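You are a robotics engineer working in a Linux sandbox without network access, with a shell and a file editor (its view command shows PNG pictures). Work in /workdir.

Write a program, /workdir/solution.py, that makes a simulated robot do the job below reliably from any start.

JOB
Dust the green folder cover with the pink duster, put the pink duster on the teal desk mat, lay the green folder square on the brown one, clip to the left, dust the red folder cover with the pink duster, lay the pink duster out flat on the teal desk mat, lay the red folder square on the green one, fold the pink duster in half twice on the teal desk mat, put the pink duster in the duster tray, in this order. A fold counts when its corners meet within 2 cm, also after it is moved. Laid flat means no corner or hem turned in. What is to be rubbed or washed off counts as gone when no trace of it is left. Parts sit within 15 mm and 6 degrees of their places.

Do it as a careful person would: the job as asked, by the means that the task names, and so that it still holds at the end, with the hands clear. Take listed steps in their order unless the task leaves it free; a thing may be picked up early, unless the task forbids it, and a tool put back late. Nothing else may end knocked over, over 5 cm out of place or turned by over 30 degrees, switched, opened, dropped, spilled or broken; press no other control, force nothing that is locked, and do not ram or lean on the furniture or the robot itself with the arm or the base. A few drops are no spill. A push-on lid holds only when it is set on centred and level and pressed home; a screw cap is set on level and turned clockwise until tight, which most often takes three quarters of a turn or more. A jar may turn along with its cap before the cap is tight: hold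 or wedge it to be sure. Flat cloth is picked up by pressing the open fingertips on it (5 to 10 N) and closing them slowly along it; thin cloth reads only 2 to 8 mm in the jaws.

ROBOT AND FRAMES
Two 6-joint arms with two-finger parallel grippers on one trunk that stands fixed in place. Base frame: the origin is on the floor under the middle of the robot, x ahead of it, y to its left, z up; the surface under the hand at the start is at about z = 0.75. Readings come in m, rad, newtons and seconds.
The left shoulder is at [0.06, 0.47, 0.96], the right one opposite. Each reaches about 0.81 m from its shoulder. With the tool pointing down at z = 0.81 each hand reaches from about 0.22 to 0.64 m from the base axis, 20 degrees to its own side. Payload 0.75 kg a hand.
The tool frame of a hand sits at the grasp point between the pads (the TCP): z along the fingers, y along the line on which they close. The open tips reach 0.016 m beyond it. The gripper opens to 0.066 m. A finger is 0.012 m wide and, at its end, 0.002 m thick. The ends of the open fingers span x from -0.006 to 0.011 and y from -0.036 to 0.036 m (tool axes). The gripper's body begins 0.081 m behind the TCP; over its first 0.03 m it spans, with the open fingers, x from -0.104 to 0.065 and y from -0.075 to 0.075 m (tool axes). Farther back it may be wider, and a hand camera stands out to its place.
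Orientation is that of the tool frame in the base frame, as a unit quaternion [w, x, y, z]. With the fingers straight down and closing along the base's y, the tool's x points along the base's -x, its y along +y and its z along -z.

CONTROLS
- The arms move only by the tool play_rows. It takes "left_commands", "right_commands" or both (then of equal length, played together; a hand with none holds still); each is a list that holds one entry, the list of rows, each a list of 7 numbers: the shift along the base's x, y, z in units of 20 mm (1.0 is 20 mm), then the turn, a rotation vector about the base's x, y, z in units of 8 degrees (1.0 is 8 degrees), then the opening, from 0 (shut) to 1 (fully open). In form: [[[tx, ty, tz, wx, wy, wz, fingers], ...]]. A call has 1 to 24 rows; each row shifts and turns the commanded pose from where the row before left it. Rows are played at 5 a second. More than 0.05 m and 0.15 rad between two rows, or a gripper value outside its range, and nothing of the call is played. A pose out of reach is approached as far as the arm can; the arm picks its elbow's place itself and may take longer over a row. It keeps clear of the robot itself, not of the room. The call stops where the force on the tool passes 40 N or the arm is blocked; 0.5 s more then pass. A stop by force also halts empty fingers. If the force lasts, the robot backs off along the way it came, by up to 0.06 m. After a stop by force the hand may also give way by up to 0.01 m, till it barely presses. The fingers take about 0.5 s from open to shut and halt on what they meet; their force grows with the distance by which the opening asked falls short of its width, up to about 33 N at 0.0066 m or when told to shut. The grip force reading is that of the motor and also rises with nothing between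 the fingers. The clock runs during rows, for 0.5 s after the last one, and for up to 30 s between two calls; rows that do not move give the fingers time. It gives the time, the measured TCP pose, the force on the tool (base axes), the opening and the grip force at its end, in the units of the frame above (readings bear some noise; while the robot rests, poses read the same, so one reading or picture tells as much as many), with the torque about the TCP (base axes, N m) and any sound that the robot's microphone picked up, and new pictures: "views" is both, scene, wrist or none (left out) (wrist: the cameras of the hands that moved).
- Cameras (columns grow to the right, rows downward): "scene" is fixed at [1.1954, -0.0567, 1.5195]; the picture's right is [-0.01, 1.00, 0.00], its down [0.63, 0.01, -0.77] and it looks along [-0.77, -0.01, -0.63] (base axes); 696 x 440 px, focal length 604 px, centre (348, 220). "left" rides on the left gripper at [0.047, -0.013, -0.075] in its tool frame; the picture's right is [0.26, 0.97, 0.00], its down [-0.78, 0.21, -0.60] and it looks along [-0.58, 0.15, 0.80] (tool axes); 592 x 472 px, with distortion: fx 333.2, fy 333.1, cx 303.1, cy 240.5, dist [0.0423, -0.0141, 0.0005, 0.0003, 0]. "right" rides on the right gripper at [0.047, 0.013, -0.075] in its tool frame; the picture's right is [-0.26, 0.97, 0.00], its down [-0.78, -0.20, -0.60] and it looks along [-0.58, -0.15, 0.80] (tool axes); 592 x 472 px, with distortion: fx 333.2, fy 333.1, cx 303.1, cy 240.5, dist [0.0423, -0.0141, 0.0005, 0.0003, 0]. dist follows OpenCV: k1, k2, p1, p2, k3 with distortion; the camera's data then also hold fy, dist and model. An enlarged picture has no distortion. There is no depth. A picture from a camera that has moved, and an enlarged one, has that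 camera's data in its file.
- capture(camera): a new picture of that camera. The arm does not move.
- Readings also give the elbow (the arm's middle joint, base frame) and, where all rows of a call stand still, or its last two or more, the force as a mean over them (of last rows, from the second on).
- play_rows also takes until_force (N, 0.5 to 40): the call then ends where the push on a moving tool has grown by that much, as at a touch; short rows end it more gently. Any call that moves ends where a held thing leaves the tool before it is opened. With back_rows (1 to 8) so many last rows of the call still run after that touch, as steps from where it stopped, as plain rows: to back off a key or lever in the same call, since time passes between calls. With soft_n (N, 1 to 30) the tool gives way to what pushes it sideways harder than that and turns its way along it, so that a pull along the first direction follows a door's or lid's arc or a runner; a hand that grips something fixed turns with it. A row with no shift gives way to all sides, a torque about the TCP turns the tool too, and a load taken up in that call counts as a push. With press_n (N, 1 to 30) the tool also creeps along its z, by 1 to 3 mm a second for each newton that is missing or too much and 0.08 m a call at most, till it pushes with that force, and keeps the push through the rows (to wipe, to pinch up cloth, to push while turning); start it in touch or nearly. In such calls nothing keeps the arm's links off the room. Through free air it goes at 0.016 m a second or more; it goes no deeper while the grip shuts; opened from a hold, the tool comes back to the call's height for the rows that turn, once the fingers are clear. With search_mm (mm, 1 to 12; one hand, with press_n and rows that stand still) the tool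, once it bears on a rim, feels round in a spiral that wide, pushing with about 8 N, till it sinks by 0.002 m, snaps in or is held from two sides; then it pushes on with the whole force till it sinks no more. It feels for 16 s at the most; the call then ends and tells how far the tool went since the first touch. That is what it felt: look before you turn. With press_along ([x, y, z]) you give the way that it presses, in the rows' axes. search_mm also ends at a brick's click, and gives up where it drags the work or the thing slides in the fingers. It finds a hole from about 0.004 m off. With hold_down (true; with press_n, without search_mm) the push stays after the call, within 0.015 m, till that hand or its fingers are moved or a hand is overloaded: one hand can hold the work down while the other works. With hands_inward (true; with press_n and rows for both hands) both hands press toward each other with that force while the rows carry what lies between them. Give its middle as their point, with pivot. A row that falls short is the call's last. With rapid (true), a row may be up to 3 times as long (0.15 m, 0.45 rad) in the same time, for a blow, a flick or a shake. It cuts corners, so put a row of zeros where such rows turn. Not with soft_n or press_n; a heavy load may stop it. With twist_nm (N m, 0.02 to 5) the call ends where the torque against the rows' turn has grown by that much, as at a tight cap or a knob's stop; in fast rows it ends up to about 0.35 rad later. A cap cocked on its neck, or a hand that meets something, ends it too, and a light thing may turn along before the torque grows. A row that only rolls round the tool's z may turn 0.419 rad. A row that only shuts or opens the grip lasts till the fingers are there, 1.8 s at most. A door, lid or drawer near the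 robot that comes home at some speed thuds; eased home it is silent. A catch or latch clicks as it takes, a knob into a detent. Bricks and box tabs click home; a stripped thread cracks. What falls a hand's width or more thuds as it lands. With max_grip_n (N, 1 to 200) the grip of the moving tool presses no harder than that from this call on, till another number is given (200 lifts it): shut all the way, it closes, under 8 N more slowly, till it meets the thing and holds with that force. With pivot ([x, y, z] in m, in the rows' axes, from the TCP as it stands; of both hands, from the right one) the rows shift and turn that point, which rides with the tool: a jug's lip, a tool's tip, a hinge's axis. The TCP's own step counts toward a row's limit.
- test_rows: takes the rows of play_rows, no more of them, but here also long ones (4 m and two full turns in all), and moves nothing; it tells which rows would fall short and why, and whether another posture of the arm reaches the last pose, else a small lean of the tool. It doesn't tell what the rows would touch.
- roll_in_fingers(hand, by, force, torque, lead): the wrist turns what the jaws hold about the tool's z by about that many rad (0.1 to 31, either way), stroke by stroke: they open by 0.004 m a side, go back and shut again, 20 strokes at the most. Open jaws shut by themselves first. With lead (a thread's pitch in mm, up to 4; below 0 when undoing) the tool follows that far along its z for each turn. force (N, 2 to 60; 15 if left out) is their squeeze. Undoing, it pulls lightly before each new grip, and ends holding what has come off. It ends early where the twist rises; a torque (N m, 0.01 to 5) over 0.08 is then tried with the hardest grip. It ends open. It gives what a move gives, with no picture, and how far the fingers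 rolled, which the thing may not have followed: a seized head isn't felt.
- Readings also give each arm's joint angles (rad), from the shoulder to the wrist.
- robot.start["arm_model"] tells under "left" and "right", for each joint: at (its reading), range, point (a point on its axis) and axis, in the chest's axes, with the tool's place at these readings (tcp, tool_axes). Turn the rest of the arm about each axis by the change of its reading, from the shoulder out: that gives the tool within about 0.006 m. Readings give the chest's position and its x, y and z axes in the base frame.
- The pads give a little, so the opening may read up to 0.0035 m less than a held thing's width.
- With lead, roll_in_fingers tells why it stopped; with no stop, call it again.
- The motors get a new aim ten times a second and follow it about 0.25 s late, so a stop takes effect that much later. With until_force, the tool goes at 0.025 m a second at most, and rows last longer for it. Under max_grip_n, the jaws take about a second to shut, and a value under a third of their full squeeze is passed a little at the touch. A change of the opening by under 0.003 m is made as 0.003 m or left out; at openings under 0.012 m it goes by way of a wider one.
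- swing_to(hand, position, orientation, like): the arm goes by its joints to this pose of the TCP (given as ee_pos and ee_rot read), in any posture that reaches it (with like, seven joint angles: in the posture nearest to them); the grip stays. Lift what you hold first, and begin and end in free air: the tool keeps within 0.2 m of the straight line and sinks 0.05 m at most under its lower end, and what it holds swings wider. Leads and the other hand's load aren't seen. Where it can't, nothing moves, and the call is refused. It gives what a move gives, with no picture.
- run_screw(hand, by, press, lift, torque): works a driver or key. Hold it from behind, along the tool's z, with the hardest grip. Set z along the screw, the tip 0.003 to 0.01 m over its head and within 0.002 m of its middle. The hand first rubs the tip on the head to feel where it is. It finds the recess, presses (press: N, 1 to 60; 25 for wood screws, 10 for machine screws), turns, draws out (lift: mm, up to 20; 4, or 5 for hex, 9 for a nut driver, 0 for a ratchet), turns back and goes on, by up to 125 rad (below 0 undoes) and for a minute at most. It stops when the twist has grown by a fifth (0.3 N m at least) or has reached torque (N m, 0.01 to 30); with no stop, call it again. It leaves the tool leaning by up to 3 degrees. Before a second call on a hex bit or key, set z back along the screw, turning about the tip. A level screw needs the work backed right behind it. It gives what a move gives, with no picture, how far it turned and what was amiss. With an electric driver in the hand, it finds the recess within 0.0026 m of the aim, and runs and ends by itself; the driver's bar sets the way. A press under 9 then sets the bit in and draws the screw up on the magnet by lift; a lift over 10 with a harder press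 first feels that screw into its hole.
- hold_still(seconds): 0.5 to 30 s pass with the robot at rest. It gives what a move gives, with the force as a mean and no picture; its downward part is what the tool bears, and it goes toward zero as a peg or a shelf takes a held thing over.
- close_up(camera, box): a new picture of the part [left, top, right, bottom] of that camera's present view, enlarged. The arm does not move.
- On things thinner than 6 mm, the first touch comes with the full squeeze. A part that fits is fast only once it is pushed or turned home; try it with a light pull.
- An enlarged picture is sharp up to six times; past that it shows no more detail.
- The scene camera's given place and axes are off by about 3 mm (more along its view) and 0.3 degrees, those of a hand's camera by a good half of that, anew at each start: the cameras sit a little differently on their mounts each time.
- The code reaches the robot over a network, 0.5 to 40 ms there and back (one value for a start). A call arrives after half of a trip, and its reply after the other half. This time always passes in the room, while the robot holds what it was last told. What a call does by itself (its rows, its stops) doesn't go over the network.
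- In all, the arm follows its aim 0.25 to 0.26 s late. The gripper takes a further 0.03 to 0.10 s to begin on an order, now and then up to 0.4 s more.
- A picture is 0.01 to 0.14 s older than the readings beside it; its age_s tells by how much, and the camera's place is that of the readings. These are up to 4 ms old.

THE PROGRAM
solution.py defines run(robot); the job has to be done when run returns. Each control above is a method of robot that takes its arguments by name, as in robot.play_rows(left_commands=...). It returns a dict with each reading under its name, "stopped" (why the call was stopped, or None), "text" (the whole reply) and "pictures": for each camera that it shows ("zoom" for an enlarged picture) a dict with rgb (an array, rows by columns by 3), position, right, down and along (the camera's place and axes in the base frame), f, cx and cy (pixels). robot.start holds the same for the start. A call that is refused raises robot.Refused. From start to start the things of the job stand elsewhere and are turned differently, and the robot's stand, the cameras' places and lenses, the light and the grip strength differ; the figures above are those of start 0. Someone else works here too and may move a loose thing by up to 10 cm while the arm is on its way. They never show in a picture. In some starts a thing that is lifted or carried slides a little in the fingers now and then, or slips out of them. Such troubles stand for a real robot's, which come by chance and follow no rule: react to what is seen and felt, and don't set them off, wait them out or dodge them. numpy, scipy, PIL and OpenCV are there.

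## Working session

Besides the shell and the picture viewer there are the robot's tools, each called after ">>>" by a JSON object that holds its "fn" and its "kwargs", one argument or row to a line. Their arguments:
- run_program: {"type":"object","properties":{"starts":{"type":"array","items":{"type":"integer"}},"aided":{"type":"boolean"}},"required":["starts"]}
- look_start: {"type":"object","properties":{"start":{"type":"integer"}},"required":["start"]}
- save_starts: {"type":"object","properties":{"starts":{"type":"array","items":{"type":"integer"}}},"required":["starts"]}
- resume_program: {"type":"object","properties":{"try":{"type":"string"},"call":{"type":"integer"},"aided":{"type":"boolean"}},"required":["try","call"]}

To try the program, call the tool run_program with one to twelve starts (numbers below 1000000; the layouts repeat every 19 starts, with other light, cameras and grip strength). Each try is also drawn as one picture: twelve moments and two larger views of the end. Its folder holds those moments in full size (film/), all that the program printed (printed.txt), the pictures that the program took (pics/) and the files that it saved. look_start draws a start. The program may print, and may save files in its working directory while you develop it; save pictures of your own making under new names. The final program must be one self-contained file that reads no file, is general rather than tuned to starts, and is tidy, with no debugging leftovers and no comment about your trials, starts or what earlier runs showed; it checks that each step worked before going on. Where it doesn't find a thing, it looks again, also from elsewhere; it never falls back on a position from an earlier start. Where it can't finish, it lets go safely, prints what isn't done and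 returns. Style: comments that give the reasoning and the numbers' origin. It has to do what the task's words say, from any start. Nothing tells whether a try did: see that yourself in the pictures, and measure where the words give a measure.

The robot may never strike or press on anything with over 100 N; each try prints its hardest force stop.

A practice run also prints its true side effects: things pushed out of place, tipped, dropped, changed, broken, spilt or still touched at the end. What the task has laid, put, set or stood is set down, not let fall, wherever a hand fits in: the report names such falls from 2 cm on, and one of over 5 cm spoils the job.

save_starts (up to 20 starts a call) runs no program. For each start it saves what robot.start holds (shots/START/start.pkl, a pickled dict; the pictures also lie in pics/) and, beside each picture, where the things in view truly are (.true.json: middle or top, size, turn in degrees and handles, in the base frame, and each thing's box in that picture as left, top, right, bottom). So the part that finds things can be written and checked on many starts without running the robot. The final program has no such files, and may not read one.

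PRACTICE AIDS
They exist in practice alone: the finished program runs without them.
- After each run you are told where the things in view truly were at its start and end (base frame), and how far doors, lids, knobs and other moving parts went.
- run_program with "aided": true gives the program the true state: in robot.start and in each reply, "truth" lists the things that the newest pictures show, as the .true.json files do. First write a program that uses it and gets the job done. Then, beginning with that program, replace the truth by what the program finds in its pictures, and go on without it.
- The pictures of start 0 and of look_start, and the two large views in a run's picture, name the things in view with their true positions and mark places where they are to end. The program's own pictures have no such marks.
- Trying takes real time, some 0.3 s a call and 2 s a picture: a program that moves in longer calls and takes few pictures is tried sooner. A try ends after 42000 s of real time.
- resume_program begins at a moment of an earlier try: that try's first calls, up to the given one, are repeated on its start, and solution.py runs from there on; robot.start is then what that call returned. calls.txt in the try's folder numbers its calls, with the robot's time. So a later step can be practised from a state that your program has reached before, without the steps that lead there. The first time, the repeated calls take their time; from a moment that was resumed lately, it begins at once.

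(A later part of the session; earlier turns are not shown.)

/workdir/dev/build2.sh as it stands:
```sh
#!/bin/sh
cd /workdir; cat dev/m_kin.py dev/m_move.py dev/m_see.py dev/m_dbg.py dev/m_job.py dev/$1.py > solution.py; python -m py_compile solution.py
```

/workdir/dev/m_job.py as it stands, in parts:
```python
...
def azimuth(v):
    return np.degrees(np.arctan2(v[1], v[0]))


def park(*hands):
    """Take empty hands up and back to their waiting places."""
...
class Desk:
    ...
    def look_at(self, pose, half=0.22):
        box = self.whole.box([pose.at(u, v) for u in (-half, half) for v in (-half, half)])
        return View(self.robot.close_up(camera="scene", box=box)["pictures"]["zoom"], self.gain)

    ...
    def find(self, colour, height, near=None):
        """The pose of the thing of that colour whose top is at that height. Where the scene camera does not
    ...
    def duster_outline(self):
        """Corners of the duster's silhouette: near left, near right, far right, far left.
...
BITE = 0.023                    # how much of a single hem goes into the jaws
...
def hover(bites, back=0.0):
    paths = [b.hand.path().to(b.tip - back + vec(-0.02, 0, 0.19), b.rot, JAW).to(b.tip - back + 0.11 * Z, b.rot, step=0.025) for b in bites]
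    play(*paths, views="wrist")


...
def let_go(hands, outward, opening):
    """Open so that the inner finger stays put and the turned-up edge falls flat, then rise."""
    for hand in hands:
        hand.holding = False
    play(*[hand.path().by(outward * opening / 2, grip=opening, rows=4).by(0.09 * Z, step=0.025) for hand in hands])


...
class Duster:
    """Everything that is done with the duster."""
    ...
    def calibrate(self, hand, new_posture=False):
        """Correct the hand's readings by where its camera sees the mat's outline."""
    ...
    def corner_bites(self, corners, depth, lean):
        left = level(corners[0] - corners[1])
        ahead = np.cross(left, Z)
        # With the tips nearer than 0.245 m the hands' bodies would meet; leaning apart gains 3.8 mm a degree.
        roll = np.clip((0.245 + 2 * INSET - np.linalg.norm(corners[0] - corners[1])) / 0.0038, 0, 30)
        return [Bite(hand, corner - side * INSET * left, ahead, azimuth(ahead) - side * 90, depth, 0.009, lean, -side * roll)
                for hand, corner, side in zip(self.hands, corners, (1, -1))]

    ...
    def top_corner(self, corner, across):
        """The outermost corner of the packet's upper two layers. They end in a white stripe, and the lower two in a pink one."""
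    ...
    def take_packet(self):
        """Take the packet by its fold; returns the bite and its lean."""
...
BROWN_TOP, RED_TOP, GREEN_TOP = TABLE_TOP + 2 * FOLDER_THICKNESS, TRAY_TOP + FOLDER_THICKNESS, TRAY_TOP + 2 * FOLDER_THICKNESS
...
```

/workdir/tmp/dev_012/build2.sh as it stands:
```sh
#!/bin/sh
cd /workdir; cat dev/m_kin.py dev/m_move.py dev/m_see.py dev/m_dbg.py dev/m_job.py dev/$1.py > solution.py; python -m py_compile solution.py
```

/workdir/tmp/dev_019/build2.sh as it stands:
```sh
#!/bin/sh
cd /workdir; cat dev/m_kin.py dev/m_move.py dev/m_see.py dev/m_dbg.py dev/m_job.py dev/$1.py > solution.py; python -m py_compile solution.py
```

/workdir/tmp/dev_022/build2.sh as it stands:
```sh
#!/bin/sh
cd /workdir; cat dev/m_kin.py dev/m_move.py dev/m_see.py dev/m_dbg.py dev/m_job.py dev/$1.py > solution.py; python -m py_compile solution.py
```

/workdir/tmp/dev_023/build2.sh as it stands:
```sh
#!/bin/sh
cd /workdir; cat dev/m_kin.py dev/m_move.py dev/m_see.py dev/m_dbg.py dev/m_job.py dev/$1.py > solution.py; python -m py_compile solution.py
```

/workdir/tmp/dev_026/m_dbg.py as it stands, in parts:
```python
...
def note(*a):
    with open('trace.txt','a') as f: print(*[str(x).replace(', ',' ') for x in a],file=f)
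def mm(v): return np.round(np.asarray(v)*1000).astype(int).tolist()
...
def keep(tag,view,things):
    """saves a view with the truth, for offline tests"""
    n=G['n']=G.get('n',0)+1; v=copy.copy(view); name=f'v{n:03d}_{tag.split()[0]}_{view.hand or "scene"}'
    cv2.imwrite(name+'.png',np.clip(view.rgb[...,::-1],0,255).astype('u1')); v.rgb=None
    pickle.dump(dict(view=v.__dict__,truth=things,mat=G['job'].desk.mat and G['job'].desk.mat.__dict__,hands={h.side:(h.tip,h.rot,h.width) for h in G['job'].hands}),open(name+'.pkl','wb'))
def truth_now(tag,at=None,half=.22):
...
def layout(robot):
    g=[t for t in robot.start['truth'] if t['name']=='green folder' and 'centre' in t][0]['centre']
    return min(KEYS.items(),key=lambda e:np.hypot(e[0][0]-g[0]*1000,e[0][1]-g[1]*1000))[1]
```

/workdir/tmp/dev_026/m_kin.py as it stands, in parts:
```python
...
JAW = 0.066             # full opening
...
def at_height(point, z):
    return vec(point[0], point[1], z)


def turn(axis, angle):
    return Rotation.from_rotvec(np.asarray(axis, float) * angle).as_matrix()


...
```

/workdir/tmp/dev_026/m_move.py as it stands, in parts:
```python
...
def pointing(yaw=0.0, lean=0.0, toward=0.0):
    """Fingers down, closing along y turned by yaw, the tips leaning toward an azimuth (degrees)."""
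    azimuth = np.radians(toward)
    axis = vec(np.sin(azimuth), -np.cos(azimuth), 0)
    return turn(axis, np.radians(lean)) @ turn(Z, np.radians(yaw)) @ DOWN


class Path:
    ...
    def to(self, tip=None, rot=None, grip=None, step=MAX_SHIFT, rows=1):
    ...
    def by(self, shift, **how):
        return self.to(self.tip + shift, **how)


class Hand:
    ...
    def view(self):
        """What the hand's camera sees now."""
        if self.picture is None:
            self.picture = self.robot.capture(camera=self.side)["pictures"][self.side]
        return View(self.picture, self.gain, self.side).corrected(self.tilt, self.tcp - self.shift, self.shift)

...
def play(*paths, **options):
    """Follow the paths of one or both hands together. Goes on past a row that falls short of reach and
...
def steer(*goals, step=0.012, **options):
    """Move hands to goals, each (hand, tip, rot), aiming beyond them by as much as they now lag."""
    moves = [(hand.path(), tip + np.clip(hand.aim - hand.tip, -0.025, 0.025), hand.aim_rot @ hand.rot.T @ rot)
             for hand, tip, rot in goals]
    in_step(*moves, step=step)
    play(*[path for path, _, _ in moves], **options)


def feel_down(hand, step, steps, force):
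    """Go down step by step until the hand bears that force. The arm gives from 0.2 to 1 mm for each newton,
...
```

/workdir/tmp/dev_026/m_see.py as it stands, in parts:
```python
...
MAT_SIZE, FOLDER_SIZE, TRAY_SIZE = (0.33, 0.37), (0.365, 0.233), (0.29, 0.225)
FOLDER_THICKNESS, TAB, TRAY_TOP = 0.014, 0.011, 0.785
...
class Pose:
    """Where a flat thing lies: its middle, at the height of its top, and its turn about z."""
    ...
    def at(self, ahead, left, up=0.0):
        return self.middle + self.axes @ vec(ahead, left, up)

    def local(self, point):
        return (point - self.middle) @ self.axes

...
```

```bash
cd /workdir && cat > dev/x7.py <<'E'


PLAN={0:('T1',-9),1:('T1',9),12:('T1',-9),5:('T1',9),2:('T3',-9),13:('T3',-9),10:('T3',-9),7:('T3',9),14:('T3',9),8:('T2',-9),17:('T2',-9),4:('T2',9)}
WALL=TRAY_SIZE[1]/2-.004
def choose(steps,duster,folders):
    steps={a:b for a,b in steps.items() if not a.startswith('dust') and a not in('put the duster on the mat','lay the duster out flat','leave the stack square')}
    def cal():
        hover(duster.corner_bites(duster.desk.duster_outline()[0],BITE,9)); [duster.calibrate(h) for h in duster.hands]; park(*duster.hands)
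    S=list(steps.items()); steps=dict(S[:2]+[('cal',cal)]+S[2:])
    kind,delta=PLAN.get(layout(duster.desk.robot),('T3',0)); note('## plan',kind,delta)
    lay=Duster.lay_over
    Duster.lay_over=lambda self,corner,across,to_tip,rot: lay(self,corner,across,to_tip+across*delta/1000,rot)
    Duster.even_up=lambda self,corner,across: self.top_corner(corner,across)
    def stage(tag,tray,hand,pic=False):
        T=truth_now(tag,tray,.15); 
        if 'o' not in G: return
        t=[v for n,v in T.items() if 'duster tray' in n]; tt=Pose(*t[0]['centre'],np.radians(t[0]['yaw']+90)) if t else tray
        note('#T',tag,*[mm(tt.local(G['o'][k])[:2]+[0,WALL])+[int(G['o'][k][2]*1000)] for k in(2,1,0,3)],'tip',mm(tray.local(hand.tip)[:2]+[0,WALL]),int(hand.tip[2]*1000),'F',hand.force.round(),'tray',mm(tt.middle-tray.middle)[:2],'gap',round(1000*max(np.linalg.norm((a-b)[:2]) for a in G['o'] for b in G['o'])))
        if pic: keep(tag,duster.desk.look_at(tray,.15),T); keep(tag,hand.view(),T)
    def into_tray(self,near):
        if self.reached_tray: return
        hand,(_,across)=self.left,self.packet
        tray=self.desk.find("pale",TRAY_TOP,near)
        bite,lean=self.take_packet(); thick=hand.width>.010
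        station=np.clip(tray.local(bite.tip)[0],-0.04,0.04)
        rot=turn(Z,tray.yaw-np.radians(azimuth(across)-90))@bite.rot
        path=hand.path().to(at_height(hand.tip+0.02*across,TRAY_TOP+0.055),step=0.02)
        play(path.to(tray.at(station,-0.12,0.045),rot,step=0.025))
        rot=turn(tray.ahead,np.radians(lean-(max(lean,20) if thick else 32)))@rot
        play(hand.path().to(tray.at(station,-0.05,0.035),step=0.015).to(tray.at(station,-0.008,0.010),rot,step=0.012))
        for left in (0.010,0.032 if kind=='T3' else 0.046): steer((hand,tray.at(station,left,-0.008),rot),step=0.010)
        self.reached_tray=True
        stage('in',tray,hand)
        if kind=='T1':
            for left in(.012,.002,-.008):
                steer((hand,tray.at(station,left,-0.008),rot),step=0.010); stage('back',tray,hand,left<0)
        let_go([hand],tray.left+0.6*Z,0.030)
        stage('let',tray,hand,True)
        u=np.mean([tray.local(c)[0] for c in G['o']]) if 'o' in G else station-.07
        rot=pointing(np.degrees(tray.yaw)-90)
        def down(v,z):
            play(hand.path().to(tray.at(u+.048,v,.06),rot,JAW,step=.03)); steer((hand,tray.at(u+.048,v,.02),rot)); steer((hand,tray.at(u+.048,v,z),rot),step=.012)
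        if kind=='T2':
            down(-WALL+.016,-.020); feel_down(hand,.003,4,7); z=hand.tip[2]-TRAY_TOP+.003
            steer((hand,tray.at(u+.048,-WALL+.016,z),rot)); stage('down',tray,hand)
            for v in(-.005,.005,.015):
                steer((hand,tray.at(u+.048,.046-.114-.011+v,z),rot),step=.006); stage('pat',tray,hand,v>.01)
            play(hand.path().by(-.025*tray.left,step=.01).by(.09*Z)); stage('patted',tray,hand,True)
        down(WALL-.017 if kind!='T1' else WALL-.03,-.022); stage('down',tray,hand)
        for v in(.012,.002,-.008,-.016):
            steer((hand,tray.at(u+.048,-WALL+.148+.006+v,-.022),rot),step=.008); stage('shove',tray,hand,v<-.01)
        play(hand.path().by(.03*tray.left,step=.01).by(.09*Z)); stage('shoved',tray,hand,True)
        park(hand); stage('end',tray,hand)
    Duster.into_tray=into_tray
    return steps
E
cat dev/xg.py | head -40; cat dev/xf.py | head -40
```

```text
def choose(steps,duster,folders):
    def soft(f):
        def g():
            try: f()
            except Failed as e: print('  soft',e); let_go_safely(duster,folders)
        return g
    def loose():
        duster.desk.robot.minw=.0018; duster.dust("green",GREEN_TOP)
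    def tray():
        duster.desk.robot.minw=.01; d=duster.desk; k=d.find; folders.tray=Pose(.45,.26,TRAY_TOP,0.)
        L=[Pose(.45,.26,TRAY_TOP,0.),Pose(.45,.21,TRAY_TOP,0.),Pose(.40,.26,TRAY_TOP,0.),Pose(.50,.25,TRAY_TOP,0.1)]
        d.find=lambda c,h,n=None:L.pop()
        folders.replace_tray(); d.find=k
    def end():
        duster.desk.robot.minw=.009; duster.take_end(duster.desk.mat.at(-.07,.145),Y,.036,16); duster.right.holding=False
    return dict(a=steps["clear the view"],b=steps["find the desk mat"],c=soft(loose),d=soft(lambda:let_go_safely(duster,folders)),e=soft(tray),f=soft(end))

def choose(steps,duster,folders):
    def soft(f):
        def g():
            try: f()
            except Failed as e: print('  soft',e); let_go_safely(duster,folders)
        return g
    def sq():
        d=duster.desk; g=d.find('green',GREEN_TOP); keepf,keepp=d.find,d.protrusion; st=Pose(.48,-.425,.778,0); folders.stack_top=folders.beneath=st
        L=[(st.at(0,.13),Y,.015),(st.at(0,-.15),-Y,.03),(st.at(-.2,0),-X,.02),(st.at(.2,0),X,.02)]
        d.find=lambda c,h,n=None:n; d.protrusion=lambda c,p:L.pop() if L else keepp(c,p)
        try: folders.square('green','brown',st.moved(0,0,z=.014))
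        finally: d.find,d.protrusion=keepf,keepp
    def one(h):
        duster.take_near_corners(); duster.hold_aside(); h.width=0; h.holding=False; raise Slipped('x')
    steps=dict(steps,a=lambda:one(duster.left),b=lambda:one(duster.right),c=lambda:(globals().update(find_hem=lambda *a:(0.,1.)),setattr(duster.desk.robot,'minw',.005),duster.second_fold([duster.desk.mat.at(-.13,.145),duster.desk.mat.at(-.13,-.145)]),duster.nudge(duster.desk.mat.at(-.13,-.05),Y,.008*X),duster.even_up(duster.desk.mat.at(-.13,-.05),Y),setattr(duster.desk.robot,'minw',.01)),e=sq,
      d=lambda:(setattr(duster,'packet',(duster.desk.mat.at(-.13,-.145),Y)),duster.into_tray(folders.tray)))
    steps.pop("put the duster in the tray"); steps['k']=steps.pop("leave the stack square")
    return {k:soft(f) for k,f in steps.items()}
```

```bash
cd /workdir && sh dev/build2.sh xf && python dev/fake.py 11 2>&1 | tail -22 | cut -c1-200; sh dev/build2.sh xg && python dev/fake.py 1 2>&1 | tail -8 | cut -c1-200
cp dev/x7.py dev/x7t.py; cat >> dev/x7t.py <<'E'
_c=choose
def choose(steps,duster,folders):
    import os; PLAN[layout(duster.desk.robot)]=(os.environ['K'],9)
    s=_c(steps,duster,folders)
    def d():
        globals().update(find_hem=lambda *a:(0.,1.)); duster.packet=(duster.desk.mat.at(-.13,-.145),Y); g=duster.desk.find('green',GREEN_TOP); t=Pose(*g.at(0,.012,-.028),g.yaw)
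        duster.desk.find=lambda *a:t; G['o']=np.array([t.at(-.1,-.07)]*4); duster.into_tray(t)
    return dict(a=s["clear the view"],b=s["find the desk mat"],d=d)
E
sh dev/build2.sh x7t; for k in T1 T2 T3; do K=$k python dev/fake.py 12 10 2>&1 | tail -8 | cut -c1-200; done; grep '#T' /tmp/fake/trace.txt | tail -8
```

```text
  soft dust is left on the green cover
  soft the duster does not lie flat
  soft the green folder is not on the stack
  soft the red folder was not found
  soft the duster does not lie flat
  soft the red folder was not found
  soft the duster does not lie flat
  soft x
  soft x
  soft the red folder was not found
Done.
11 t 1968
    ('r', 'rub', '[]') ([0.45, 0.14, 0.88], [1.0, 0.9, 1.0, -0.1, 0.2, -0.5])
    ('r', 'hold_aside', '[]') ([0.52, 0.15, 0.91], [0.9, 1.1, 0.7, 0.2, 0.2, -0.8])
    ('r', 'pick', '[]') ([0.49, 0.14, 0.81], [0.9, 1.2, 0.8, 1.6, 0.2, -0.4])
    ('r', 'pick', '[1]') ([0.49, 0.15, 0.8], [0.9, 1.2, 0.8, 2.3, 0.2, -1.0])
    ('r', 'second_fold', '[]') ([0.35, -0.14, 0.93], [0.8, 0.0, 2.2, 0.7, 0.2, 0.2])
    ('r', 'take_end', '[]') ([0.35, -0.13, 0.92], [0.8, 0.1, 2.2, 0.4, 0.3, 0.5])
    ('r', 'lay_over', '[]') ([0.41, -0.03, 0.91], [0.8, 0.4, 1.7, 0.4, 0.3, 0.5])
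    ('l', 'into_tray', '[]') ([0.44, -0.17, 0.85], [-1.0, 1.1, 0.9, -0.1, 0.2, -1.0])
    ('l', 'into_tray', '[1]') ([0.45, -0.2, 0.84], [-1.0, 1.2, 0.7, -1.8, 0.0, 0.7])
The duster is working loose, and is taken anew.
The duster is working loose, and is taken anew.
  soft dust is left on the green cover
Done.
1 t 1384
Done.
10 t 43
    ('l', 'take_packet', '[]') ([0.32, -0.25, 0.87], [-1.3, 1.2, 0.7, 1.1, 0.2, -2.1])
    ('l', 'take_packet', '[1, 5]') ([0.34, -0.25, 0.85], [-1.2, 1.2, 0.7, 2.2, 0.1, 3.1])
    ('l', 'take_packet', 'far') ([0.38, -0.25, 0.82], [-1.2, 1.4, 0.4, 2.2, 0.1, 3.1])
    ('l', 'into_tray', 'far') ([0.38, -0.29, 0.84], [-1.2, 1.5, 0.2, -0.1, 0.0, -0.9])
    ('l', 'into_tray', '[]') ([0.38, -0.23, 0.85], [-1.2, 1.2, 0.7, 2.4, 0.1, 2.8])
    ('l', 'into_tray', '[5]') ([0.37, -0.19, 0.85], [-1.2, 1.0, 1.1, 2.1, 0.2, 3.1])
Done.
10 t 53
    ('l', 'take_packet', '[]') ([0.32, -0.25, 0.87], [-1.3, 1.2, 0.7, 1.1, 0.2, -2.1])
    ('l', 'take_packet', '[1, 5]') ([0.34, -0.25, 0.85], [-1.2, 1.2, 0.7, 2.2, 0.1, 3.1])
    ('l', 'take_packet', 'far') ([0.38, -0.25, 0.82], [-1.2, 1.4, 0.4, 2.2, 0.1, 3.1])
    ('l', 'into_tray', 'far') ([0.38, -0.29, 0.84], [-1.2, 1.5, 0.2, -0.1, 0.0, -0.9])
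    ('l', 'into_tray', '[]') ([0.38, -0.23, 0.85], [-1.2, 1.2, 0.7, 2.4, 0.1, 2.8])
    ('l', 'into_tray', '[5]') ([0.37, -0.19, 0.85], [-1.2, 1.0, 1.1, 2.1, 0.2, 3.1])
Done.
10 t 41
    ('l', 'take_packet', '[]') ([0.32, -0.25, 0.87], [-1.3, 1.2, 0.7, 1.1, 0.2, -2.1])
    ('l', 'take_packet', '[1, 5]') ([0.34, -0.25, 0.85], [-1.2, 1.2, 0.7, 2.2, 0.1, 3.1])
    ('l', 'take_packet', 'far') ([0.38, -0.25, 0.82], [-1.2, 1.4, 0.4, 2.2, 0.1, 3.1])
    ('l', 'into_tray', 'far') ([0.38, -0.29, 0.84], [-1.2, 1.5, 0.2, -0.1, 0.0, -0.9])
    ('l', 'into_tray', '[]') ([0.38, -0.23, 0.85], [-1.2, 1.2, 0.7, 2.4, 0.1, 2.8])
    ('l', 'into_tray', '[5]') ([0.37, -0.19, 0.85], [-1.2, 1.0, 1.1, 2.1, 0.2, 3.1])
#T let [200 -388 757] [-69 -402 757] [-81 -110 758] [187 -110 757] tip [-7 156] 876 F [ 1. -1.  0.] tray [1 9] gap 395
#T down [200 -388 757] [-69 -402 757] [-81 -110 758] [187 -110 757] tip [101 200] 763 F [ 1. -1.  0.] tray [1 9] gap 395
#T shove [200 -388 757] [-69 -402 757] [-81 -110 758] [187 -110 757] tip [101 166] 763 F [ 1. -1.  0.] tray [1 9] gap 395
#T shove [200 -388 757] [-69 -402 757] [-81 -110 758] [187 -110 757] tip [101 156] 763 F [ 1. -1.  0.] tray [1 9] gap 395
#T shove [200 -388 757] [-69 -402 757] [-81 -110 758] [187 -110 757] tip [101 146] 763 F [ 1. -1.  0.] tray [1 9] gap 395
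#T shove [200 -388 757] [-69 -402 757] [-81 -110 758] [187 -110 757] tip [101 138] 763 F [ 1. -1.  0.] tray [1 9] gap 395
#T shoved [200 -388 757] [-69 -402 757] [-81 -110 758] [187 -110 757] tip [101 168] 853 F [ 1. -1.  0.] tray [1 9] gap 395
#T end [200 -388 757] [-69 -402 757] [-81 -110 758] [187 -110 757] tip [-221 228] 1028 F [ 1. -1.  0.] tray [1 9] gap 395
```

```bash
cd /workdir && sh dev/build2.sh x7
```

```text
(no output)
```

>>> {"fn": "run_program", "kwargs": {
  "starts": [9006,9007,9008,9010,9011,9013,9014,9016,9018,9019,9020,9023],
  "aided": true
}}

```text
start 9006: the program ran to its end; ended at 449 s after 409 calls; force stops 0; side effects: none; picture: runs/027_start9006/film.png
truly, at the start (base frame, m): pink duster middle [0.499, -0.088, 0.759], its own corners [[0.365, 0.058, 0.758], [0.364, -0.234, 0.757], [0.633, -0.233, 0.757], [0.633, 0.045, 0.757]], 99% lying open; green folder cover middle [0.439, 0.236, 0.812], turned to -0.0 degrees (shut 0.0, open 182.0); teal desk mat top [0.499, -0.087, 0.754], turned -90.0 degrees; green folder middle [0.444, 0.249, 0.806], turned -92.0 degrees; red folder cover middle [0.44, 0.264, 0.798], turned to -0.0 degrees (shut 0.0, open 182.0); red folder middle [0.446, 0.277, 0.792], turned -93.0 degrees; duster tray middle [0.445, 0.261, 0.767], turned -93.0 degrees; teal desk mat middle [0.499, -0.087, 0.752], turned -90.0 degrees; stationery drawer middle [0.414, 0.0, 0.637], slid to 0.0 (shut 0.0, open 0.27)
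truly, at the end (base frame, m): pink duster middle [0.439, 0.231, 0.767], its own corners [[0.369, 0.163, 0.767], [0.373, 0.163, 0.758], [0.374, 0.177, 0.757], [0.377, 0.163, 0.776]], 25% lying open; green folder cover middle [0.478, -0.439, 0.791], turned to -0.0 degrees (shut 0.0, open 182.0); teal desk mat top [0.499, -0.088, 0.754], turned -90.0 degrees; green folder middle [0.482, -0.426, 0.785], turned -89.0 degrees; red folder cover middle [0.483, -0.439, 0.805], turned to -0.0 degrees (shut 0.0, open 182.0); red folder middle [0.488, -0.426, 0.799], turned -90.0 degrees; dust tray top [0.445, 0.264, 0.754], turned -94.0 degrees; duster tray middle [0.445, 0.264, 0.767], turned -94.0 degrees
truly, parts that move: green folder cover turns from 0 (shut) to 182 (open) degrees: -0 at the start, -0 to 1.1 on the way, -0 at the end; red folder cover turns from 0 (shut) to 182 (open) degrees: -0 at the start, -0 to 0.4 on the way, -0 at the end; stationery drawer slides from 0 (shut) to 270 (open) mm: 0 at the start, 0 to 0 on the way, 0 at the end; brown folder cover turns from 0 (shut) to 182 (open) degrees: -0 at the start, -0 to -0 on the way, -0 at the end; grey folder cover turns from 0 (shut) to 182 (open) degrees: -0 at the start, -0 to -0 on the way, -0 at the end
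Done.

start 9007: the program ran to its end; ended at 328 s after 298 calls; force stops 0; side effects: none; picture: runs/027_start9007/film.png
truly, at the start (base frame, m): pink duster middle [0.489, -0.089, 0.759], its own corners [[0.357, 0.059, 0.758], [0.351, -0.233, 0.757], [0.62, -0.237, 0.757], [0.625, 0.042, 0.757]], 98% lying open; green folder cover middle [0.44, 0.258, 0.812], turned to -0.0 degrees (shut 0.0, open 182.0); teal desk mat top [0.489, -0.088, 0.754], turned -91.0 degrees; green folder middle [0.444, 0.271, 0.806], turned -86.0 degrees; red folder cover middle [0.439, 0.286, 0.798], turned to -0.0 degrees (shut 0.0, open 182.0); red folder middle [0.443, 0.299, 0.792], turned -87.0 degrees; teal desk mat middle [0.489, -0.088, 0.752], turned -91.0 degrees; duster tray middle [0.444, 0.284, 0.767], turned -87.0 degrees
truly, at the end (base frame, m): pink duster middle [0.407, 0.235, 0.767], its own corners [[0.35, 0.161, 0.769], [0.351, 0.161, 0.763], [0.349, 0.167, 0.76], [0.349, 0.17, 0.782]], 26% lying open; green folder cover middle [0.475, -0.44, 0.791], turned to -0.0 degrees (shut 0.0, open 182.0); teal desk mat top [0.489, -0.088, 0.754], turned -91.0 degrees; green folder middle [0.48, -0.426, 0.785], turned -90.0 degrees; red folder cover middle [0.477, -0.44, 0.805], turned to -0.0 degrees (shut 0.0, open 182.0); red folder middle [0.481, -0.426, 0.799], turned -89.0 degrees; dust tray top [0.441, 0.273, 0.754], turned -87.0 degrees; duster tray middle [0.441, 0.273, 0.767], turned -87.0 degrees; teal desk mat middle [0.489, -0.088, 0.752], turned -91.0 degrees; brown folder middle [0.48, -0.425, 0.771], turned -89.0 degrees
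truly, parts that move: green folder cover turns from 0 (shut) to 182 (open) degrees: -0 at the start, -0 to -0 on the way, -0 at the end; red folder cover turns from 0 (shut) to 182 (open) degrees: -0 at the start, -0 to 1.1 on the way, -0 at the end; brown folder cover turns from 0 (shut) to 182 (open) degrees: -0 at the start, -0 to -0 on the way, -0 at the end; grey folder cover turns from 0 (shut) to 182 (open) degrees: -0 at the start, -0 to -0 on the way, -0 at the end; stationery drawer slides from 0 (shut) to 270 (open) mm: 0 at the start, 0 to 0 on the way, 0 at the end
Done.

start 9008: the program ran to its end; ended at 374 s after 319 calls; force stops 0; side effects: none; picture: runs/027_start9008/film.png
truly, at the start (base frame, m): pink duster middle [0.48, -0.085, 0.759], its own corners [[0.346, 0.06, 0.758], [0.345, -0.232, 0.757], [0.614, -0.23, 0.757], [0.614, 0.048, 0.757]], 98% lying open; green folder cover middle [0.458, 0.258, 0.812], turned to -0.0 degrees (shut 0.0, open 182.0); teal desk mat top [0.48, -0.085, 0.754], turned -90.0 degrees; green folder middle [0.463, 0.272, 0.806], turned -89.0 degrees; red folder cover middle [0.458, 0.286, 0.798], turned to -0.0 degrees (shut 0.0, open 182.0); red folder middle [0.463, 0.3, 0.792], turned -90.0 degrees; teal desk mat middle [0.48, -0.085, 0.752], turned -90.0 degrees; duster tray middle [0.463, 0.284, 0.767], turned -90.0 degrees
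truly, at the end (base frame, m): pink duster middle [0.417, 0.249, 0.767], its own corners [[0.35, 0.177, 0.768], [0.353, 0.178, 0.76], [0.351, 0.187, 0.757], [0.354, 0.187, 0.778]], 26% lying open; green folder cover middle [0.479, -0.44, 0.791], turned to -0.0 degrees (shut 0.0, open 182.0); teal desk mat top [0.48, -0.086, 0.754], turned -90.0 degrees; green folder middle [0.483, -0.427, 0.785], turned -91.0 degrees; red folder cover middle [0.478, -0.443, 0.805], turned to -0.0 degrees (shut 0.0, open 182.0); red folder middle [0.483, -0.429, 0.799], turned -89.0 degrees; dust tray top [0.455, 0.281, 0.754], turned -92.0 degrees; duster tray middle [0.455, 0.281, 0.767], turned -92.0 degrees; teal desk mat middle [0.48, -0.086, 0.752], turned -90.0 degrees; brown folder middle [0.48, -0.425, 0.771], turned -89.0 degrees
truly, parts that move: green folder cover turns from 0 (shut) to 182 (open) degrees: -0 at the start, -0 to 0.8 on the way, -0 at the end; red folder cover turns from 0 (shut) to 182 (open) degrees: -0 at the start, -0 to 1.4 on the way, -0 at the end; brown folder cover turns from 0 (shut) to 182 (open) degrees: -0 at the start, -0 to -0 on the way, -0 at the end; grey folder cover turns from 0 (shut) to 182 (open) degrees: -0 at the start, -0 to -0 on the way, -0 at the end; black-spined folder cover turns from 0 (shut) to 182 (open) degrees: -0 at the start, -0 to -0 on the way, -0 at the end; stationery drawer slides from 0 (shut) to 270 (open) mm: 0 at the start, 0 to 0 on the way, 0 at the end
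Done.

start 9010: the program ran to its end; ended at 337 s after 304 calls; force stops 0; side effects: none; picture: runs/027_start9010/film.png
truly, at the start (base frame, m): pink duster middle [0.43, -0.185, 0.759], its own corners [[0.296, -0.04, 0.758], [0.295, -0.332, 0.757], [0.564, -0.33, 0.757], [0.564, -0.052, 0.757]], 98% lying open; green folder cover middle [0.381, 0.138, 0.812], turned to -0.0 degrees (shut 0.0, open 182.0); teal desk mat top [0.43, -0.185, 0.754], turned -90.0 degrees; green folder middle [0.386, 0.152, 0.806], turned -92.0 degrees; red folder cover middle [0.382, 0.166, 0.798], turned to -0.0 degrees (shut 0.0, open 182.0); red folder middle [0.387, 0.18, 0.792], turned -93.0 degrees; teal desk mat middle [0.43, -0.185, 0.752], turned -90.0 degrees; duster tray middle [0.387, 0.164, 0.767], turned -93.0 degrees
truly, at the end (base frame, m): pink duster middle [0.368, 0.151, 0.766], its own corners [[0.308, 0.085, 0.782], [0.309, 0.08, 0.762], [0.303, 0.082, 0.757], [0.305, 0.101, 0.782]], 26% lying open; teal desk mat top [0.43, -0.185, 0.754], turned -90.0 degrees; green folder middle [0.435, -0.524, 0.785], turned -90.0 degrees; red folder cover middle [0.434, -0.533, 0.805], turned to -0.0 degrees (shut 0.0, open 182.0); red folder middle [0.439, -0.519, 0.799], turned -90.0 degrees; dust tray top [0.388, 0.181, 0.754], turned -94.0 degrees; duster tray middle [0.388, 0.181, 0.767], turned -94.0 degrees; teal desk mat middle [0.43, -0.185, 0.752], turned -90.0 degrees
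truly, parts that move: green folder cover turns from 0 (shut) to 182 (open) degrees: -0 at the start, -0 to -0 on the way, -0 at the end; red folder cover turns from 0 (shut) to 182 (open) degrees: -0 at the start, -0 to -0 on the way, -0 at the end; brown folder cover turns from 0 (shut) to 182 (open) degrees: -0 at the start, -0 to -0 on the way, -0 at the end; grey folder cover turns from 0 (shut) to 182 (open) degrees: -0 at the start, -0 to -0 on the way, -0 at the end; black-spined folder cover turns from 0 (shut) to 182 (open) degrees: -0 at the start, -0 to -0 on the way, -0 at the end; stationery drawer slides from 0 (shut) to 270 (open) mm: 0 at the start, 0 to 0 on the way, 0 at the end
Done.

start 9011: the program ran to its end; ended at 336 s after 305 calls; force stops 0; side effects: none; picture: runs/027_start9011/film.png
truly, at the start (base frame, m): pink duster middle [0.47, -0.14, 0.759], its own corners [[0.334, 0.003, 0.758], [0.337, -0.288, 0.757], [0.606, -0.283, 0.757], [0.602, -0.005, 0.757]], 99% lying open; green folder cover middle [0.395, 0.174, 0.812], turned to -0.0 degrees (shut 0.0, open 182.0); teal desk mat top [0.47, -0.14, 0.754], turned -89.0 degrees; green folder middle [0.399, 0.188, 0.806], turned -90.0 degrees; red folder cover middle [0.395, 0.202, 0.798], turned to -0.0 degrees (shut 0.0, open 182.0); red folder middle [0.4, 0.216, 0.792], turned -91.0 degrees; dust tray top [0.4, 0.2, 0.754], turned -91.0 degrees; teal desk mat middle [0.47, -0.14, 0.752], turned -89.0 degrees; duster tray middle [0.4, 0.2, 0.767], turned -91.0 degrees; stationery drawer middle [0.364, -0.05, 0.637], slid to 0.0 (shut 0.0, open 0.27); index card middle [0.66, 0.27, 0.751], turned -87.0 degrees
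truly, at the end (base frame, m): pink duster middle [0.386, 0.183, 0.767], its own corners [[0.324, 0.12, 0.774], [0.319, 0.116, 0.765], [0.317, 0.116, 0.759], [0.314, 0.136, 0.773]], 26% lying open; green folder cover middle [0.426, -0.49, 0.791], turned to -0.0 degrees (shut 0.0, open 182.0); teal desk mat top [0.47, -0.14, 0.754], turned -89.0 degrees; green folder middle [0.43, -0.477, 0.785], turned -90.0 degrees; red folder cover middle [0.43, -0.488, 0.805], turned to -0.0 degrees (shut 0.0, open 182.0); red folder middle [0.435, -0.475, 0.799], turned -90.0 degrees; dust tray top [0.397, 0.217, 0.754], turned -94.0 degrees; duster tray middle [0.397, 0.217, 0.767], turned -94.0 degrees; teal desk mat middle [0.47, -0.14, 0.752], turned -89.0 degrees; brown folder middle [0.43, -0.475, 0.771], turned -89.0 degrees; grey folder middle [0.43, -0.475, 0.757], turned -90.0 degrees
truly, parts that move: green folder cover turns from 0 (shut) to 182 (open) degrees: -0 at the start, -0 to -0 on the way, -0 at the end; red folder cover turns from 0 (shut) to 182 (open) degrees: -0 at the start, -0 to 0.5 on the way, -0 at the end; stationery drawer slides from 0 (shut) to 270 (open) mm: 0 at the start, 0 to 0 on the way, 0 at the end; brown folder cover turns from 0 (shut) to 182 (open) degrees: -0 at the start, -0 to -0 on the way, -0 at the end; grey folder cover turns from 0 (shut) to 182 (open) degrees: -0 at the start, -0 to -0 on the way, -0 at the end
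Done.

start 9013: the program ran to its end; ended at 372 s after 334 calls; force stops 0; side effects: none; picture: runs/027_start9013/film.png
truly, at the start (base frame, m): pink duster middle [0.48, -0.085, 0.759], its own corners [[0.346, 0.06, 0.758], [0.345, -0.232, 0.757], [0.614, -0.23, 0.757], [0.614, 0.048, 0.757]], 98% lying open; green folder cover middle [0.454, 0.238, 0.812], turned to -0.0 degrees (shut 0.0, open 182.0); teal desk mat top [0.48, -0.085, 0.754], turned -90.0 degrees; green folder middle [0.458, 0.252, 0.806], turned -89.0 degrees; red folder cover middle [0.454, 0.266, 0.798], turned to -0.0 degrees (shut 0.0, open 182.0); red folder middle [0.458, 0.28, 0.792], turned -90.0 degrees; teal desk mat middle [0.48, -0.085, 0.752], turned -90.0 degrees; duster tray middle [0.458, 0.264, 0.767], turned -90.0 degrees; stationery drawer middle [0.414, 0.0, 0.637], slid to 0.0 (shut 0.0, open 0.27)
truly, at the end (base frame, m): pink duster middle [0.426, 0.224, 0.767], its own corners [[0.376, 0.152, 0.771], [0.371, 0.152, 0.765], [0.368, 0.153, 0.76], [0.373, 0.158, 0.785]], 25% lying open; green folder cover middle [0.471, -0.439, 0.791], turned to -0.0 degrees (shut 0.0, open 182.0); teal desk mat top [0.48, -0.086, 0.754], turned -90.0 degrees; green folder middle [0.475, -0.425, 0.785], turned -90.0 degrees; red folder cover middle [0.472, -0.438, 0.805], turned to -0.0 degrees (shut 0.0, open 182.0); red folder middle [0.477, -0.424, 0.799], turned -91.0 degrees; dust tray top [0.456, 0.259, 0.754], turned -90.0 degrees; duster tray middle [0.456, 0.259, 0.767], turned -90.0 degrees; teal desk mat middle [0.48, -0.086, 0.752], turned -90.0 degrees
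truly, parts that move: green folder cover turns from 0 (shut) to 182 (open) degrees: -0 at the start, -0 to -0 on the way, -0 at the end; red folder cover turns from 0 (shut) to 182 (open) degrees: -0 at the start, -0 to -0 on the way, -0 at the end; stationery drawer slides from 0 (shut) to 270 (open) mm: 0 at the start, 0 to 0 on the way, 0 at the end; brown folder cover turns from 0 (shut) to 182 (open) degrees: -0 at the start, -0 to -0 on the way, -0 at the end; grey folder cover turns from 0 (shut) to 182 (open) degrees: -0 at the start, -0 to -0 on the way, -0 at the end
Done.

start 9014: the program ran to its end; ended at 299 s after 280 calls; force stops 0; side effects: none; picture: runs/027_start9014/film.png
truly, at the start (base frame, m): pink duster middle [0.497, -0.086, 0.759], its own corners [[0.362, 0.058, 0.758], [0.363, -0.234, 0.757], [0.633, -0.23, 0.757], [0.63, 0.048, 0.757]], 98% lying open; green folder cover middle [0.435, 0.213, 0.812], turned to -0.0 degrees (shut 0.0, open 182.0); teal desk mat top [0.497, -0.086, 0.754], turned -90.0 degrees; green folder middle [0.439, 0.227, 0.806], turned -86.0 degrees; red folder cover middle [0.434, 0.241, 0.798], turned to -0.0 degrees (shut 0.0, open 182.0); red folder middle [0.438, 0.255, 0.792], turned -87.0 degrees; teal desk mat middle [0.497, -0.086, 0.752], turned -90.0 degrees; duster tray middle [0.438, 0.239, 0.767], turned -87.0 degrees; index card middle [0.71, 0.32, 0.751], turned -87.0 degrees
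truly, at the end (base frame, m): pink duster middle [0.426, 0.218, 0.769], its own corners [[0.374, 0.157, 0.77], [0.364, 0.158, 0.765], [0.362, 0.16, 0.759], [0.372, 0.157, 0.802]], 24% lying open; green folder cover middle [0.477, -0.442, 0.791], turned to -0.0 degrees (shut 0.0, open 182.0); teal desk mat top [0.497, -0.086, 0.754], turned -90.0 degrees; green folder middle [0.482, -0.428, 0.785], turned -91.0 degrees; red folder cover middle [0.477, -0.444, 0.805], turned to -0.0 degrees (shut 0.0, open 182.0); red folder middle [0.482, -0.431, 0.799], turned -92.0 degrees; dust tray top [0.445, 0.26, 0.754], turned -93.0 degrees; duster tray middle [0.445, 0.26, 0.767], turned -93.0 degrees; brown folder middle [0.48, -0.425, 0.771], turned -89.0 degrees
truly, parts that move: green folder cover turns from 0 (shut) to 182 (open) degrees: -0 at the start, -0 to 1.1 on the way, -0 at the end; red folder cover turns from 0 (shut) to 182 (open) degrees: -0 at the start, -0 to 0.8 on the way, -0 at the end; brown folder cover turns from 0 (shut) to 182 (open) degrees: -0 at the start, -0 to -0 on the way, -0 at the end; grey folder cover turns from 0 (shut) to 182 (open) degrees: -0 at the start, -0 to -0 on the way, -0 at the end; stationery drawer slides from 0 (shut) to 270 (open) mm: 0 at the start, 0 to 0 on the way, 0 at the end
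Done.

start 9016: the program ran to its end; ended at 291 s after 260 calls; force stops 0; side effects: none; picture: runs/027_start9016/film.png
truly, at the start (base frame, m): pink duster middle [0.444, -0.244, 0.759], its own corners [[0.304, -0.105, 0.758], [0.316, -0.396, 0.757], [0.585, -0.383, 0.757], [0.572, -0.105, 0.757]], 99% lying open; green folder cover middle [0.381, 0.088, 0.812], turned to -0.0 degrees (shut 0.0, open 182.0); teal desk mat top [0.444, -0.243, 0.754], turned -88.0 degrees; green folder middle [0.385, 0.102, 0.806], turned -89.0 degrees; red folder cover middle [0.381, 0.116, 0.798], turned to -0.0 degrees (shut 0.0, open 182.0); red folder middle [0.385, 0.13, 0.792], turned -90.0 degrees; dust tray top [0.385, 0.114, 0.754], turned -90.0 degrees; duster tray middle [0.385, 0.114, 0.767], turned -90.0 degrees; teal desk mat middle [0.444, -0.243, 0.752], turned -88.0 degrees; index card middle [0.66, 0.17, 0.751], turned -87.0 degrees
truly, at the end (base frame, m): pink duster middle [0.37, 0.098, 0.767], its own corners [[0.31, 0.025, 0.76], [0.311, 0.034, 0.759], [0.306, 0.04, 0.758], [0.308, 0.031, 0.779]], 27% lying open; green folder cover middle [0.422, -0.59, 0.791], turned to -0.0 degrees (shut 0.0, open 182.0); teal desk mat top [0.444, -0.243, 0.754], turned -88.0 degrees; green folder middle [0.426, -0.577, 0.785], turned -90.0 degrees; red folder cover middle [0.418, -0.591, 0.805], turned to -0.0 degrees (shut 0.0, open 182.0); red folder middle [0.422, -0.578, 0.799], turned -90.0 degrees; dust tray top [0.384, 0.128, 0.754], turned -92.0 degrees; duster tray middle [0.384, 0.128, 0.767], turned -92.0 degrees; teal desk mat middle [0.444, -0.243, 0.752], turned -88.0 degrees; stationery drawer middle [0.364, -0.15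, 0.637], slid to 0.0 (shut 0.0, open 0.27)
truly, parts that move: green folder cover turns from 0 (shut) to 182 (open) degrees: -0 at the start, -0 to 2 on the way, -0 at the end; red folder cover turns from 0 (shut) to 182 (open) degrees: -0 at the start, -0 to 1.9 on the way, -0 at the end; brown folder cover turns from 0 (shut) to 182 (open) degrees: -0 at the start, -0 to -0 on the way, -0 at the end; grey folder cover turns from 0 (shut) to 182 (open) degrees: -0 at the start, -0 to -0 on the way, -0 at the end; black-spined folder cover turns from 0 (shut) to 182 (open) degrees: -0 at the start, -0 to -0 on the way, -0 at the end; stationery drawer slides from 0 (shut) to 270 (open) mm: 0 at the start, 0 to 0 on the way, 0 at the end
Done.

start 9018: the program ran to its end; ended at 362 s after 315 calls; force stops 0; side effects: none; picture: runs/027_start9018/film.png
truly, at the start (base frame, m): pink duster middle [0.484, -0.095, 0.759], its own corners [[0.355, 0.055, 0.758], [0.344, -0.237, 0.757], [0.613, -0.245, 0.757], [0.622, 0.033, 0.757]], 99% lying open; green folder cover middle [0.477, 0.244, 0.812], turned to -0.0 degrees (shut 0.0, open 182.0); teal desk mat top [0.484, -0.095, 0.754], turned -92.0 degrees; green folder middle [0.481, 0.257, 0.806], turned -88.0 degrees; red folder cover middle [0.476, 0.272, 0.798], turned to -0.0 degrees (shut 0.0, open 182.0); red folder middle [0.481, 0.285, 0.792], turned -89.0 degrees; teal desk mat middle [0.484, -0.095, 0.752], turned -92.0 degrees
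truly, at the end (base frame, m): pink duster middle [0.423, 0.235, 0.766], its own corners [[0.354, 0.165, 0.767], [0.351, 0.176, 0.761], [0.35, 0.182, 0.757], [0.358, 0.173, 0.775]], 26% lying open; green folder cover middle [0.473, -0.443, 0.791], turned to -0.0 degrees (shut 0.0, open 182.0); teal desk mat top [0.484, -0.095, 0.754], turned -92.0 degrees; green folder middle [0.477, -0.429, 0.785], turned -90.0 degrees; red folder cover middle [0.468, -0.445, 0.805], turned to -0.0 degrees (shut 0.0, open 182.0); red folder middle [0.472, -0.431, 0.799], turned -88.0 degrees; dust tray top [0.474, 0.267, 0.754], turned -92.0 degrees; duster tray middle [0.474, 0.267, 0.767], turned -92.0 degrees; teal desk mat middle [0.484, -0.095, 0.752], turned -92.0 degrees
truly, parts that move: green folder cover turns from 0 (shut) to 182 (open) degrees: -0 at the start, -0 to 0.8 on the way, -0 at the end; red folder cover turns from 0 (shut) to 182 (open) degrees: -0 at the start, -0 to -0 on the way, -0 at the end; stationery drawer slides from 0 (shut) to 270 (open) mm: 0 at the start, 0 to 0 on the way, 0 at the end; brown folder cover turns from 0 (shut) to 182 (open) degrees: -0 at the start, -0 to -0 on the way, -0 at the end; grey folder cover turns from 0 (shut) to 182 (open) degrees: -0 at the start, -0 to -0 on the way, -0 at the end
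Done.

start 9019: the program ran to its end; ended at 394 s after 350 calls; force stops 0; side effects: none; picture: runs/027_start9019/film.png
truly, at the start (base frame, m): pink duster middle [0.555, -0.09, 0.759], its own corners [[0.417, 0.052, 0.758], [0.425, -0.24, 0.757], [0.694, -0.231, 0.757], [0.685, 0.047, 0.757]], 98% lying open; green folder cover middle [0.494, 0.242, 0.812], turned to -0.0 degrees (shut 0.0, open 182.0); teal desk mat top [0.556, -0.089, 0.754], turned -88.0 degrees; green folder middle [0.499, 0.256, 0.806], turned -90.0 degrees; red folder cover middle [0.494, 0.27, 0.798], turned to -0.0 degrees (shut 0.0, open 182.0); red folder middle [0.499, 0.284, 0.792], turned -91.0 degrees; duster tray middle [0.499, 0.268, 0.767], turned -91.0 degrees; teal desk mat middle [0.556, -0.089, 0.752], turned -88.0 degrees
truly, at the end (base frame, m): pink duster middle [0.481, 0.235, 0.767], its own corners [[0.427, 0.163, 0.767], [0.417, 0.172, 0.763], [0.411, 0.174, 0.758], [0.427, 0.165, 0.784]], 26% lying open; green folder cover middle [0.529, -0.436, 0.791], turned to -0.0 degrees (shut 0.0, open 182.0); teal desk mat top [0.555, -0.091, 0.754], turned -88.0 degrees; green folder middle [0.533, -0.423, 0.785], turned -89.0 degrees; red folder cover middle [0.528, -0.436, 0.805], turned to -0.0 degrees (shut 0.0, open 182.0); red folder middle [0.533, -0.423, 0.799], turned -90.0 degrees; dust tray top [0.494, 0.266, 0.754], turned -93.0 degrees; duster tray middle [0.494, 0.266, 0.767], turned -93.0 degrees
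truly, parts that move: green folder cover turns from 0 (shut) to 182 (open) degrees: -0 at the start, -0 to -0 on the way, -0 at the end; red folder cover turns from 0 (shut) to 182 (open) degrees: -0 at the start, -0 to 0.4 on the way, -0 at the end; brown folder cover turns from 0 (shut) to 182 (open) degrees: -0 at the start, -0 to -0 on the way, -0 at the end; grey folder cover turns from 0 (shut) to 182 (open) degrees: -0 at the start, -0 to -0 on the way, -0 at the end; stationery drawer slides from 0 (shut) to 270 (open) mm: 0 at the start, 0 to 0 on the way, 0 at the end
Done.

start 9020: the program ran to its end; ended at 303 s after 270 calls; force stops 0; side effects: none; picture: runs/027_start9020/film.png
truly, at the start (base frame, m): pink duster middle [0.43, -0.185, 0.759], its own corners [[0.296, -0.04, 0.758], [0.295, -0.332, 0.757], [0.564, -0.331, 0.757], [0.564, -0.053, 0.757]], 98% lying open; green folder cover middle [0.397, 0.154, 0.812], turned to -0.0 degrees (shut 0.0, open 182.0); teal desk mat top [0.43, -0.185, 0.754], turned -90.0 degrees; green folder middle [0.402, 0.167, 0.806], turned -90.0 degrees; red folder cover middle [0.398, 0.182, 0.798], turned to -0.0 degrees (shut 0.0, open 182.0); red folder middle [0.402, 0.195, 0.792], turned -91.0 degrees; duster tray middle [0.402, 0.18, 0.767], turned -91.0 degrees; teal desk mat middle [0.43, -0.185, 0.752], turned -90.0 degrees; stationery drawer middle [0.364, -0.1, 0.637], slid to 0.0 (shut 0.0, open 0.27); index card middle [0.66, 0.22, 0.751], turned -87.0 degrees
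truly, at the end (base frame, m): pink duster middle [0.365, 0.156, 0.767], its own corners [[0.299, 0.086, 0.773], [0.303, 0.085, 0.757], [0.303, 0.097, 0.759], [0.303, 0.088, 0.78]], 25% lying open; green folder cover middle [0.423, -0.544, 0.791], turned to -0.0 degrees (shut 0.0, open 182.0); teal desk mat top [0.43, -0.185, 0.754], turned -90.0 degrees; green folder middle [0.428, -0.53, 0.785], turned -90.0 degrees; red folder cover middle [0.419, -0.547, 0.805], turned to -0.0 degrees (shut 0.0, open 182.0); red folder middle [0.424, -0.533, 0.799], turned -90.0 degrees; dust tray top [0.402, 0.188, 0.754], turned -92.0 degrees; duster tray middle [0.402, 0.188, 0.767], turned -92.0 degrees; teal desk mat middle [0.43, -0.185, 0.752], turned -90.0 degrees
truly, parts that move: green folder cover turns from 0 (shut) to 182 (open) degrees: -0 at the start, -0 to 1.8 on the way, -0 at the end; red folder cover turns from 0 (shut) to 182 (open) degrees: -0 at the start, -0 to 0.8 on the way, -0 at the end; stationery drawer slides from 0 (shut) to 270 (open) mm: 0 at the start, 0 to 0 on the way, 0 at the end; brown folder cover turns from 0 (shut) to 182 (open) degrees: -0 at the start, -0 to -0 on the way, -0 at the end; grey folder cover turns from 0 (shut) to 182 (open) degrees: -0 at the start, -0 to -0 on the way, -0 at the end
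Done.

start 9023: the program ran to its end; ended at 413 s after 371 calls; force stops 0; side effects: none; picture: runs/027_start9023/film.png
truly, at the start (base frame, m): pink duster middle [0.502, -0.092, 0.759], its own corners [[0.37, 0.055, 0.758], [0.365, -0.237, 0.757], [0.634, -0.239, 0.757], [0.638, 0.039, 0.757]], 98% lying open; green folder cover middle [0.486, 0.248, 0.812], turned to -0.0 degrees (shut 0.0, open 182.0); teal desk mat top [0.502, -0.092, 0.754], turned -91.0 degrees; green folder middle [0.491, 0.262, 0.806], turned -90.0 degrees; red folder cover middle [0.487, 0.276, 0.798], turned to -0.0 degrees (shut 0.0, open 182.0); red folder middle [0.492, 0.29, 0.792], turned -91.0 degrees; teal desk mat middle [0.502, -0.092, 0.752], turned -91.0 degrees; duster tray middle [0.491, 0.274, 0.767], turned -91.0 degrees
truly, at the end (base frame, m): pink duster middle [0.436, 0.264, 0.767], its own corners [[0.366, 0.204, 0.763], [0.369, 0.209, 0.762], [0.367, 0.211, 0.757], [0.368, 0.206, 0.787]], 26% lying open; green folder cover middle [0.477, -0.443, 0.791], turned to -0.0 degrees (shut 0.0, open 182.0); teal desk mat top [0.502, -0.092, 0.754], turned -91.0 degrees; green folder middle [0.482, -0.429, 0.785], turned -89.0 degrees; red folder cover middle [0.479, -0.448, 0.805], turned to -0.0 degrees (shut 0.0, open 182.0); red folder middle [0.484, -0.434, 0.799], turned -89.0 degrees; dust tray top [0.493, 0.289, 0.754], turned -101.0 degrees; duster tray middle [0.493, 0.289, 0.767], turned -101.0 degrees
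truly, parts that move: green folder cover turns from 0 (shut) to 182 (open) degrees: -0 at the start, -0 to 1.3 on the way, -0 at the end; red folder cover turns from 0 (shut) to 182 (open) degrees: -0 at the start, -0 to 1.1 on the way, -0 at the end; brown folder cover turns from 0 (shut) to 182 (open) degrees: -0 at the start, -0 to -0 on the way, -0 at the end; grey folder cover turns from 0 (shut) to 182 (open) degrees: -0 at the start, -0 to -0 on the way, -0 at the end; stationery drawer slides from 0 (shut) to 270 (open) mm: 0 at the start, 0 to 0 on the way, 0 at the end
Done.
```

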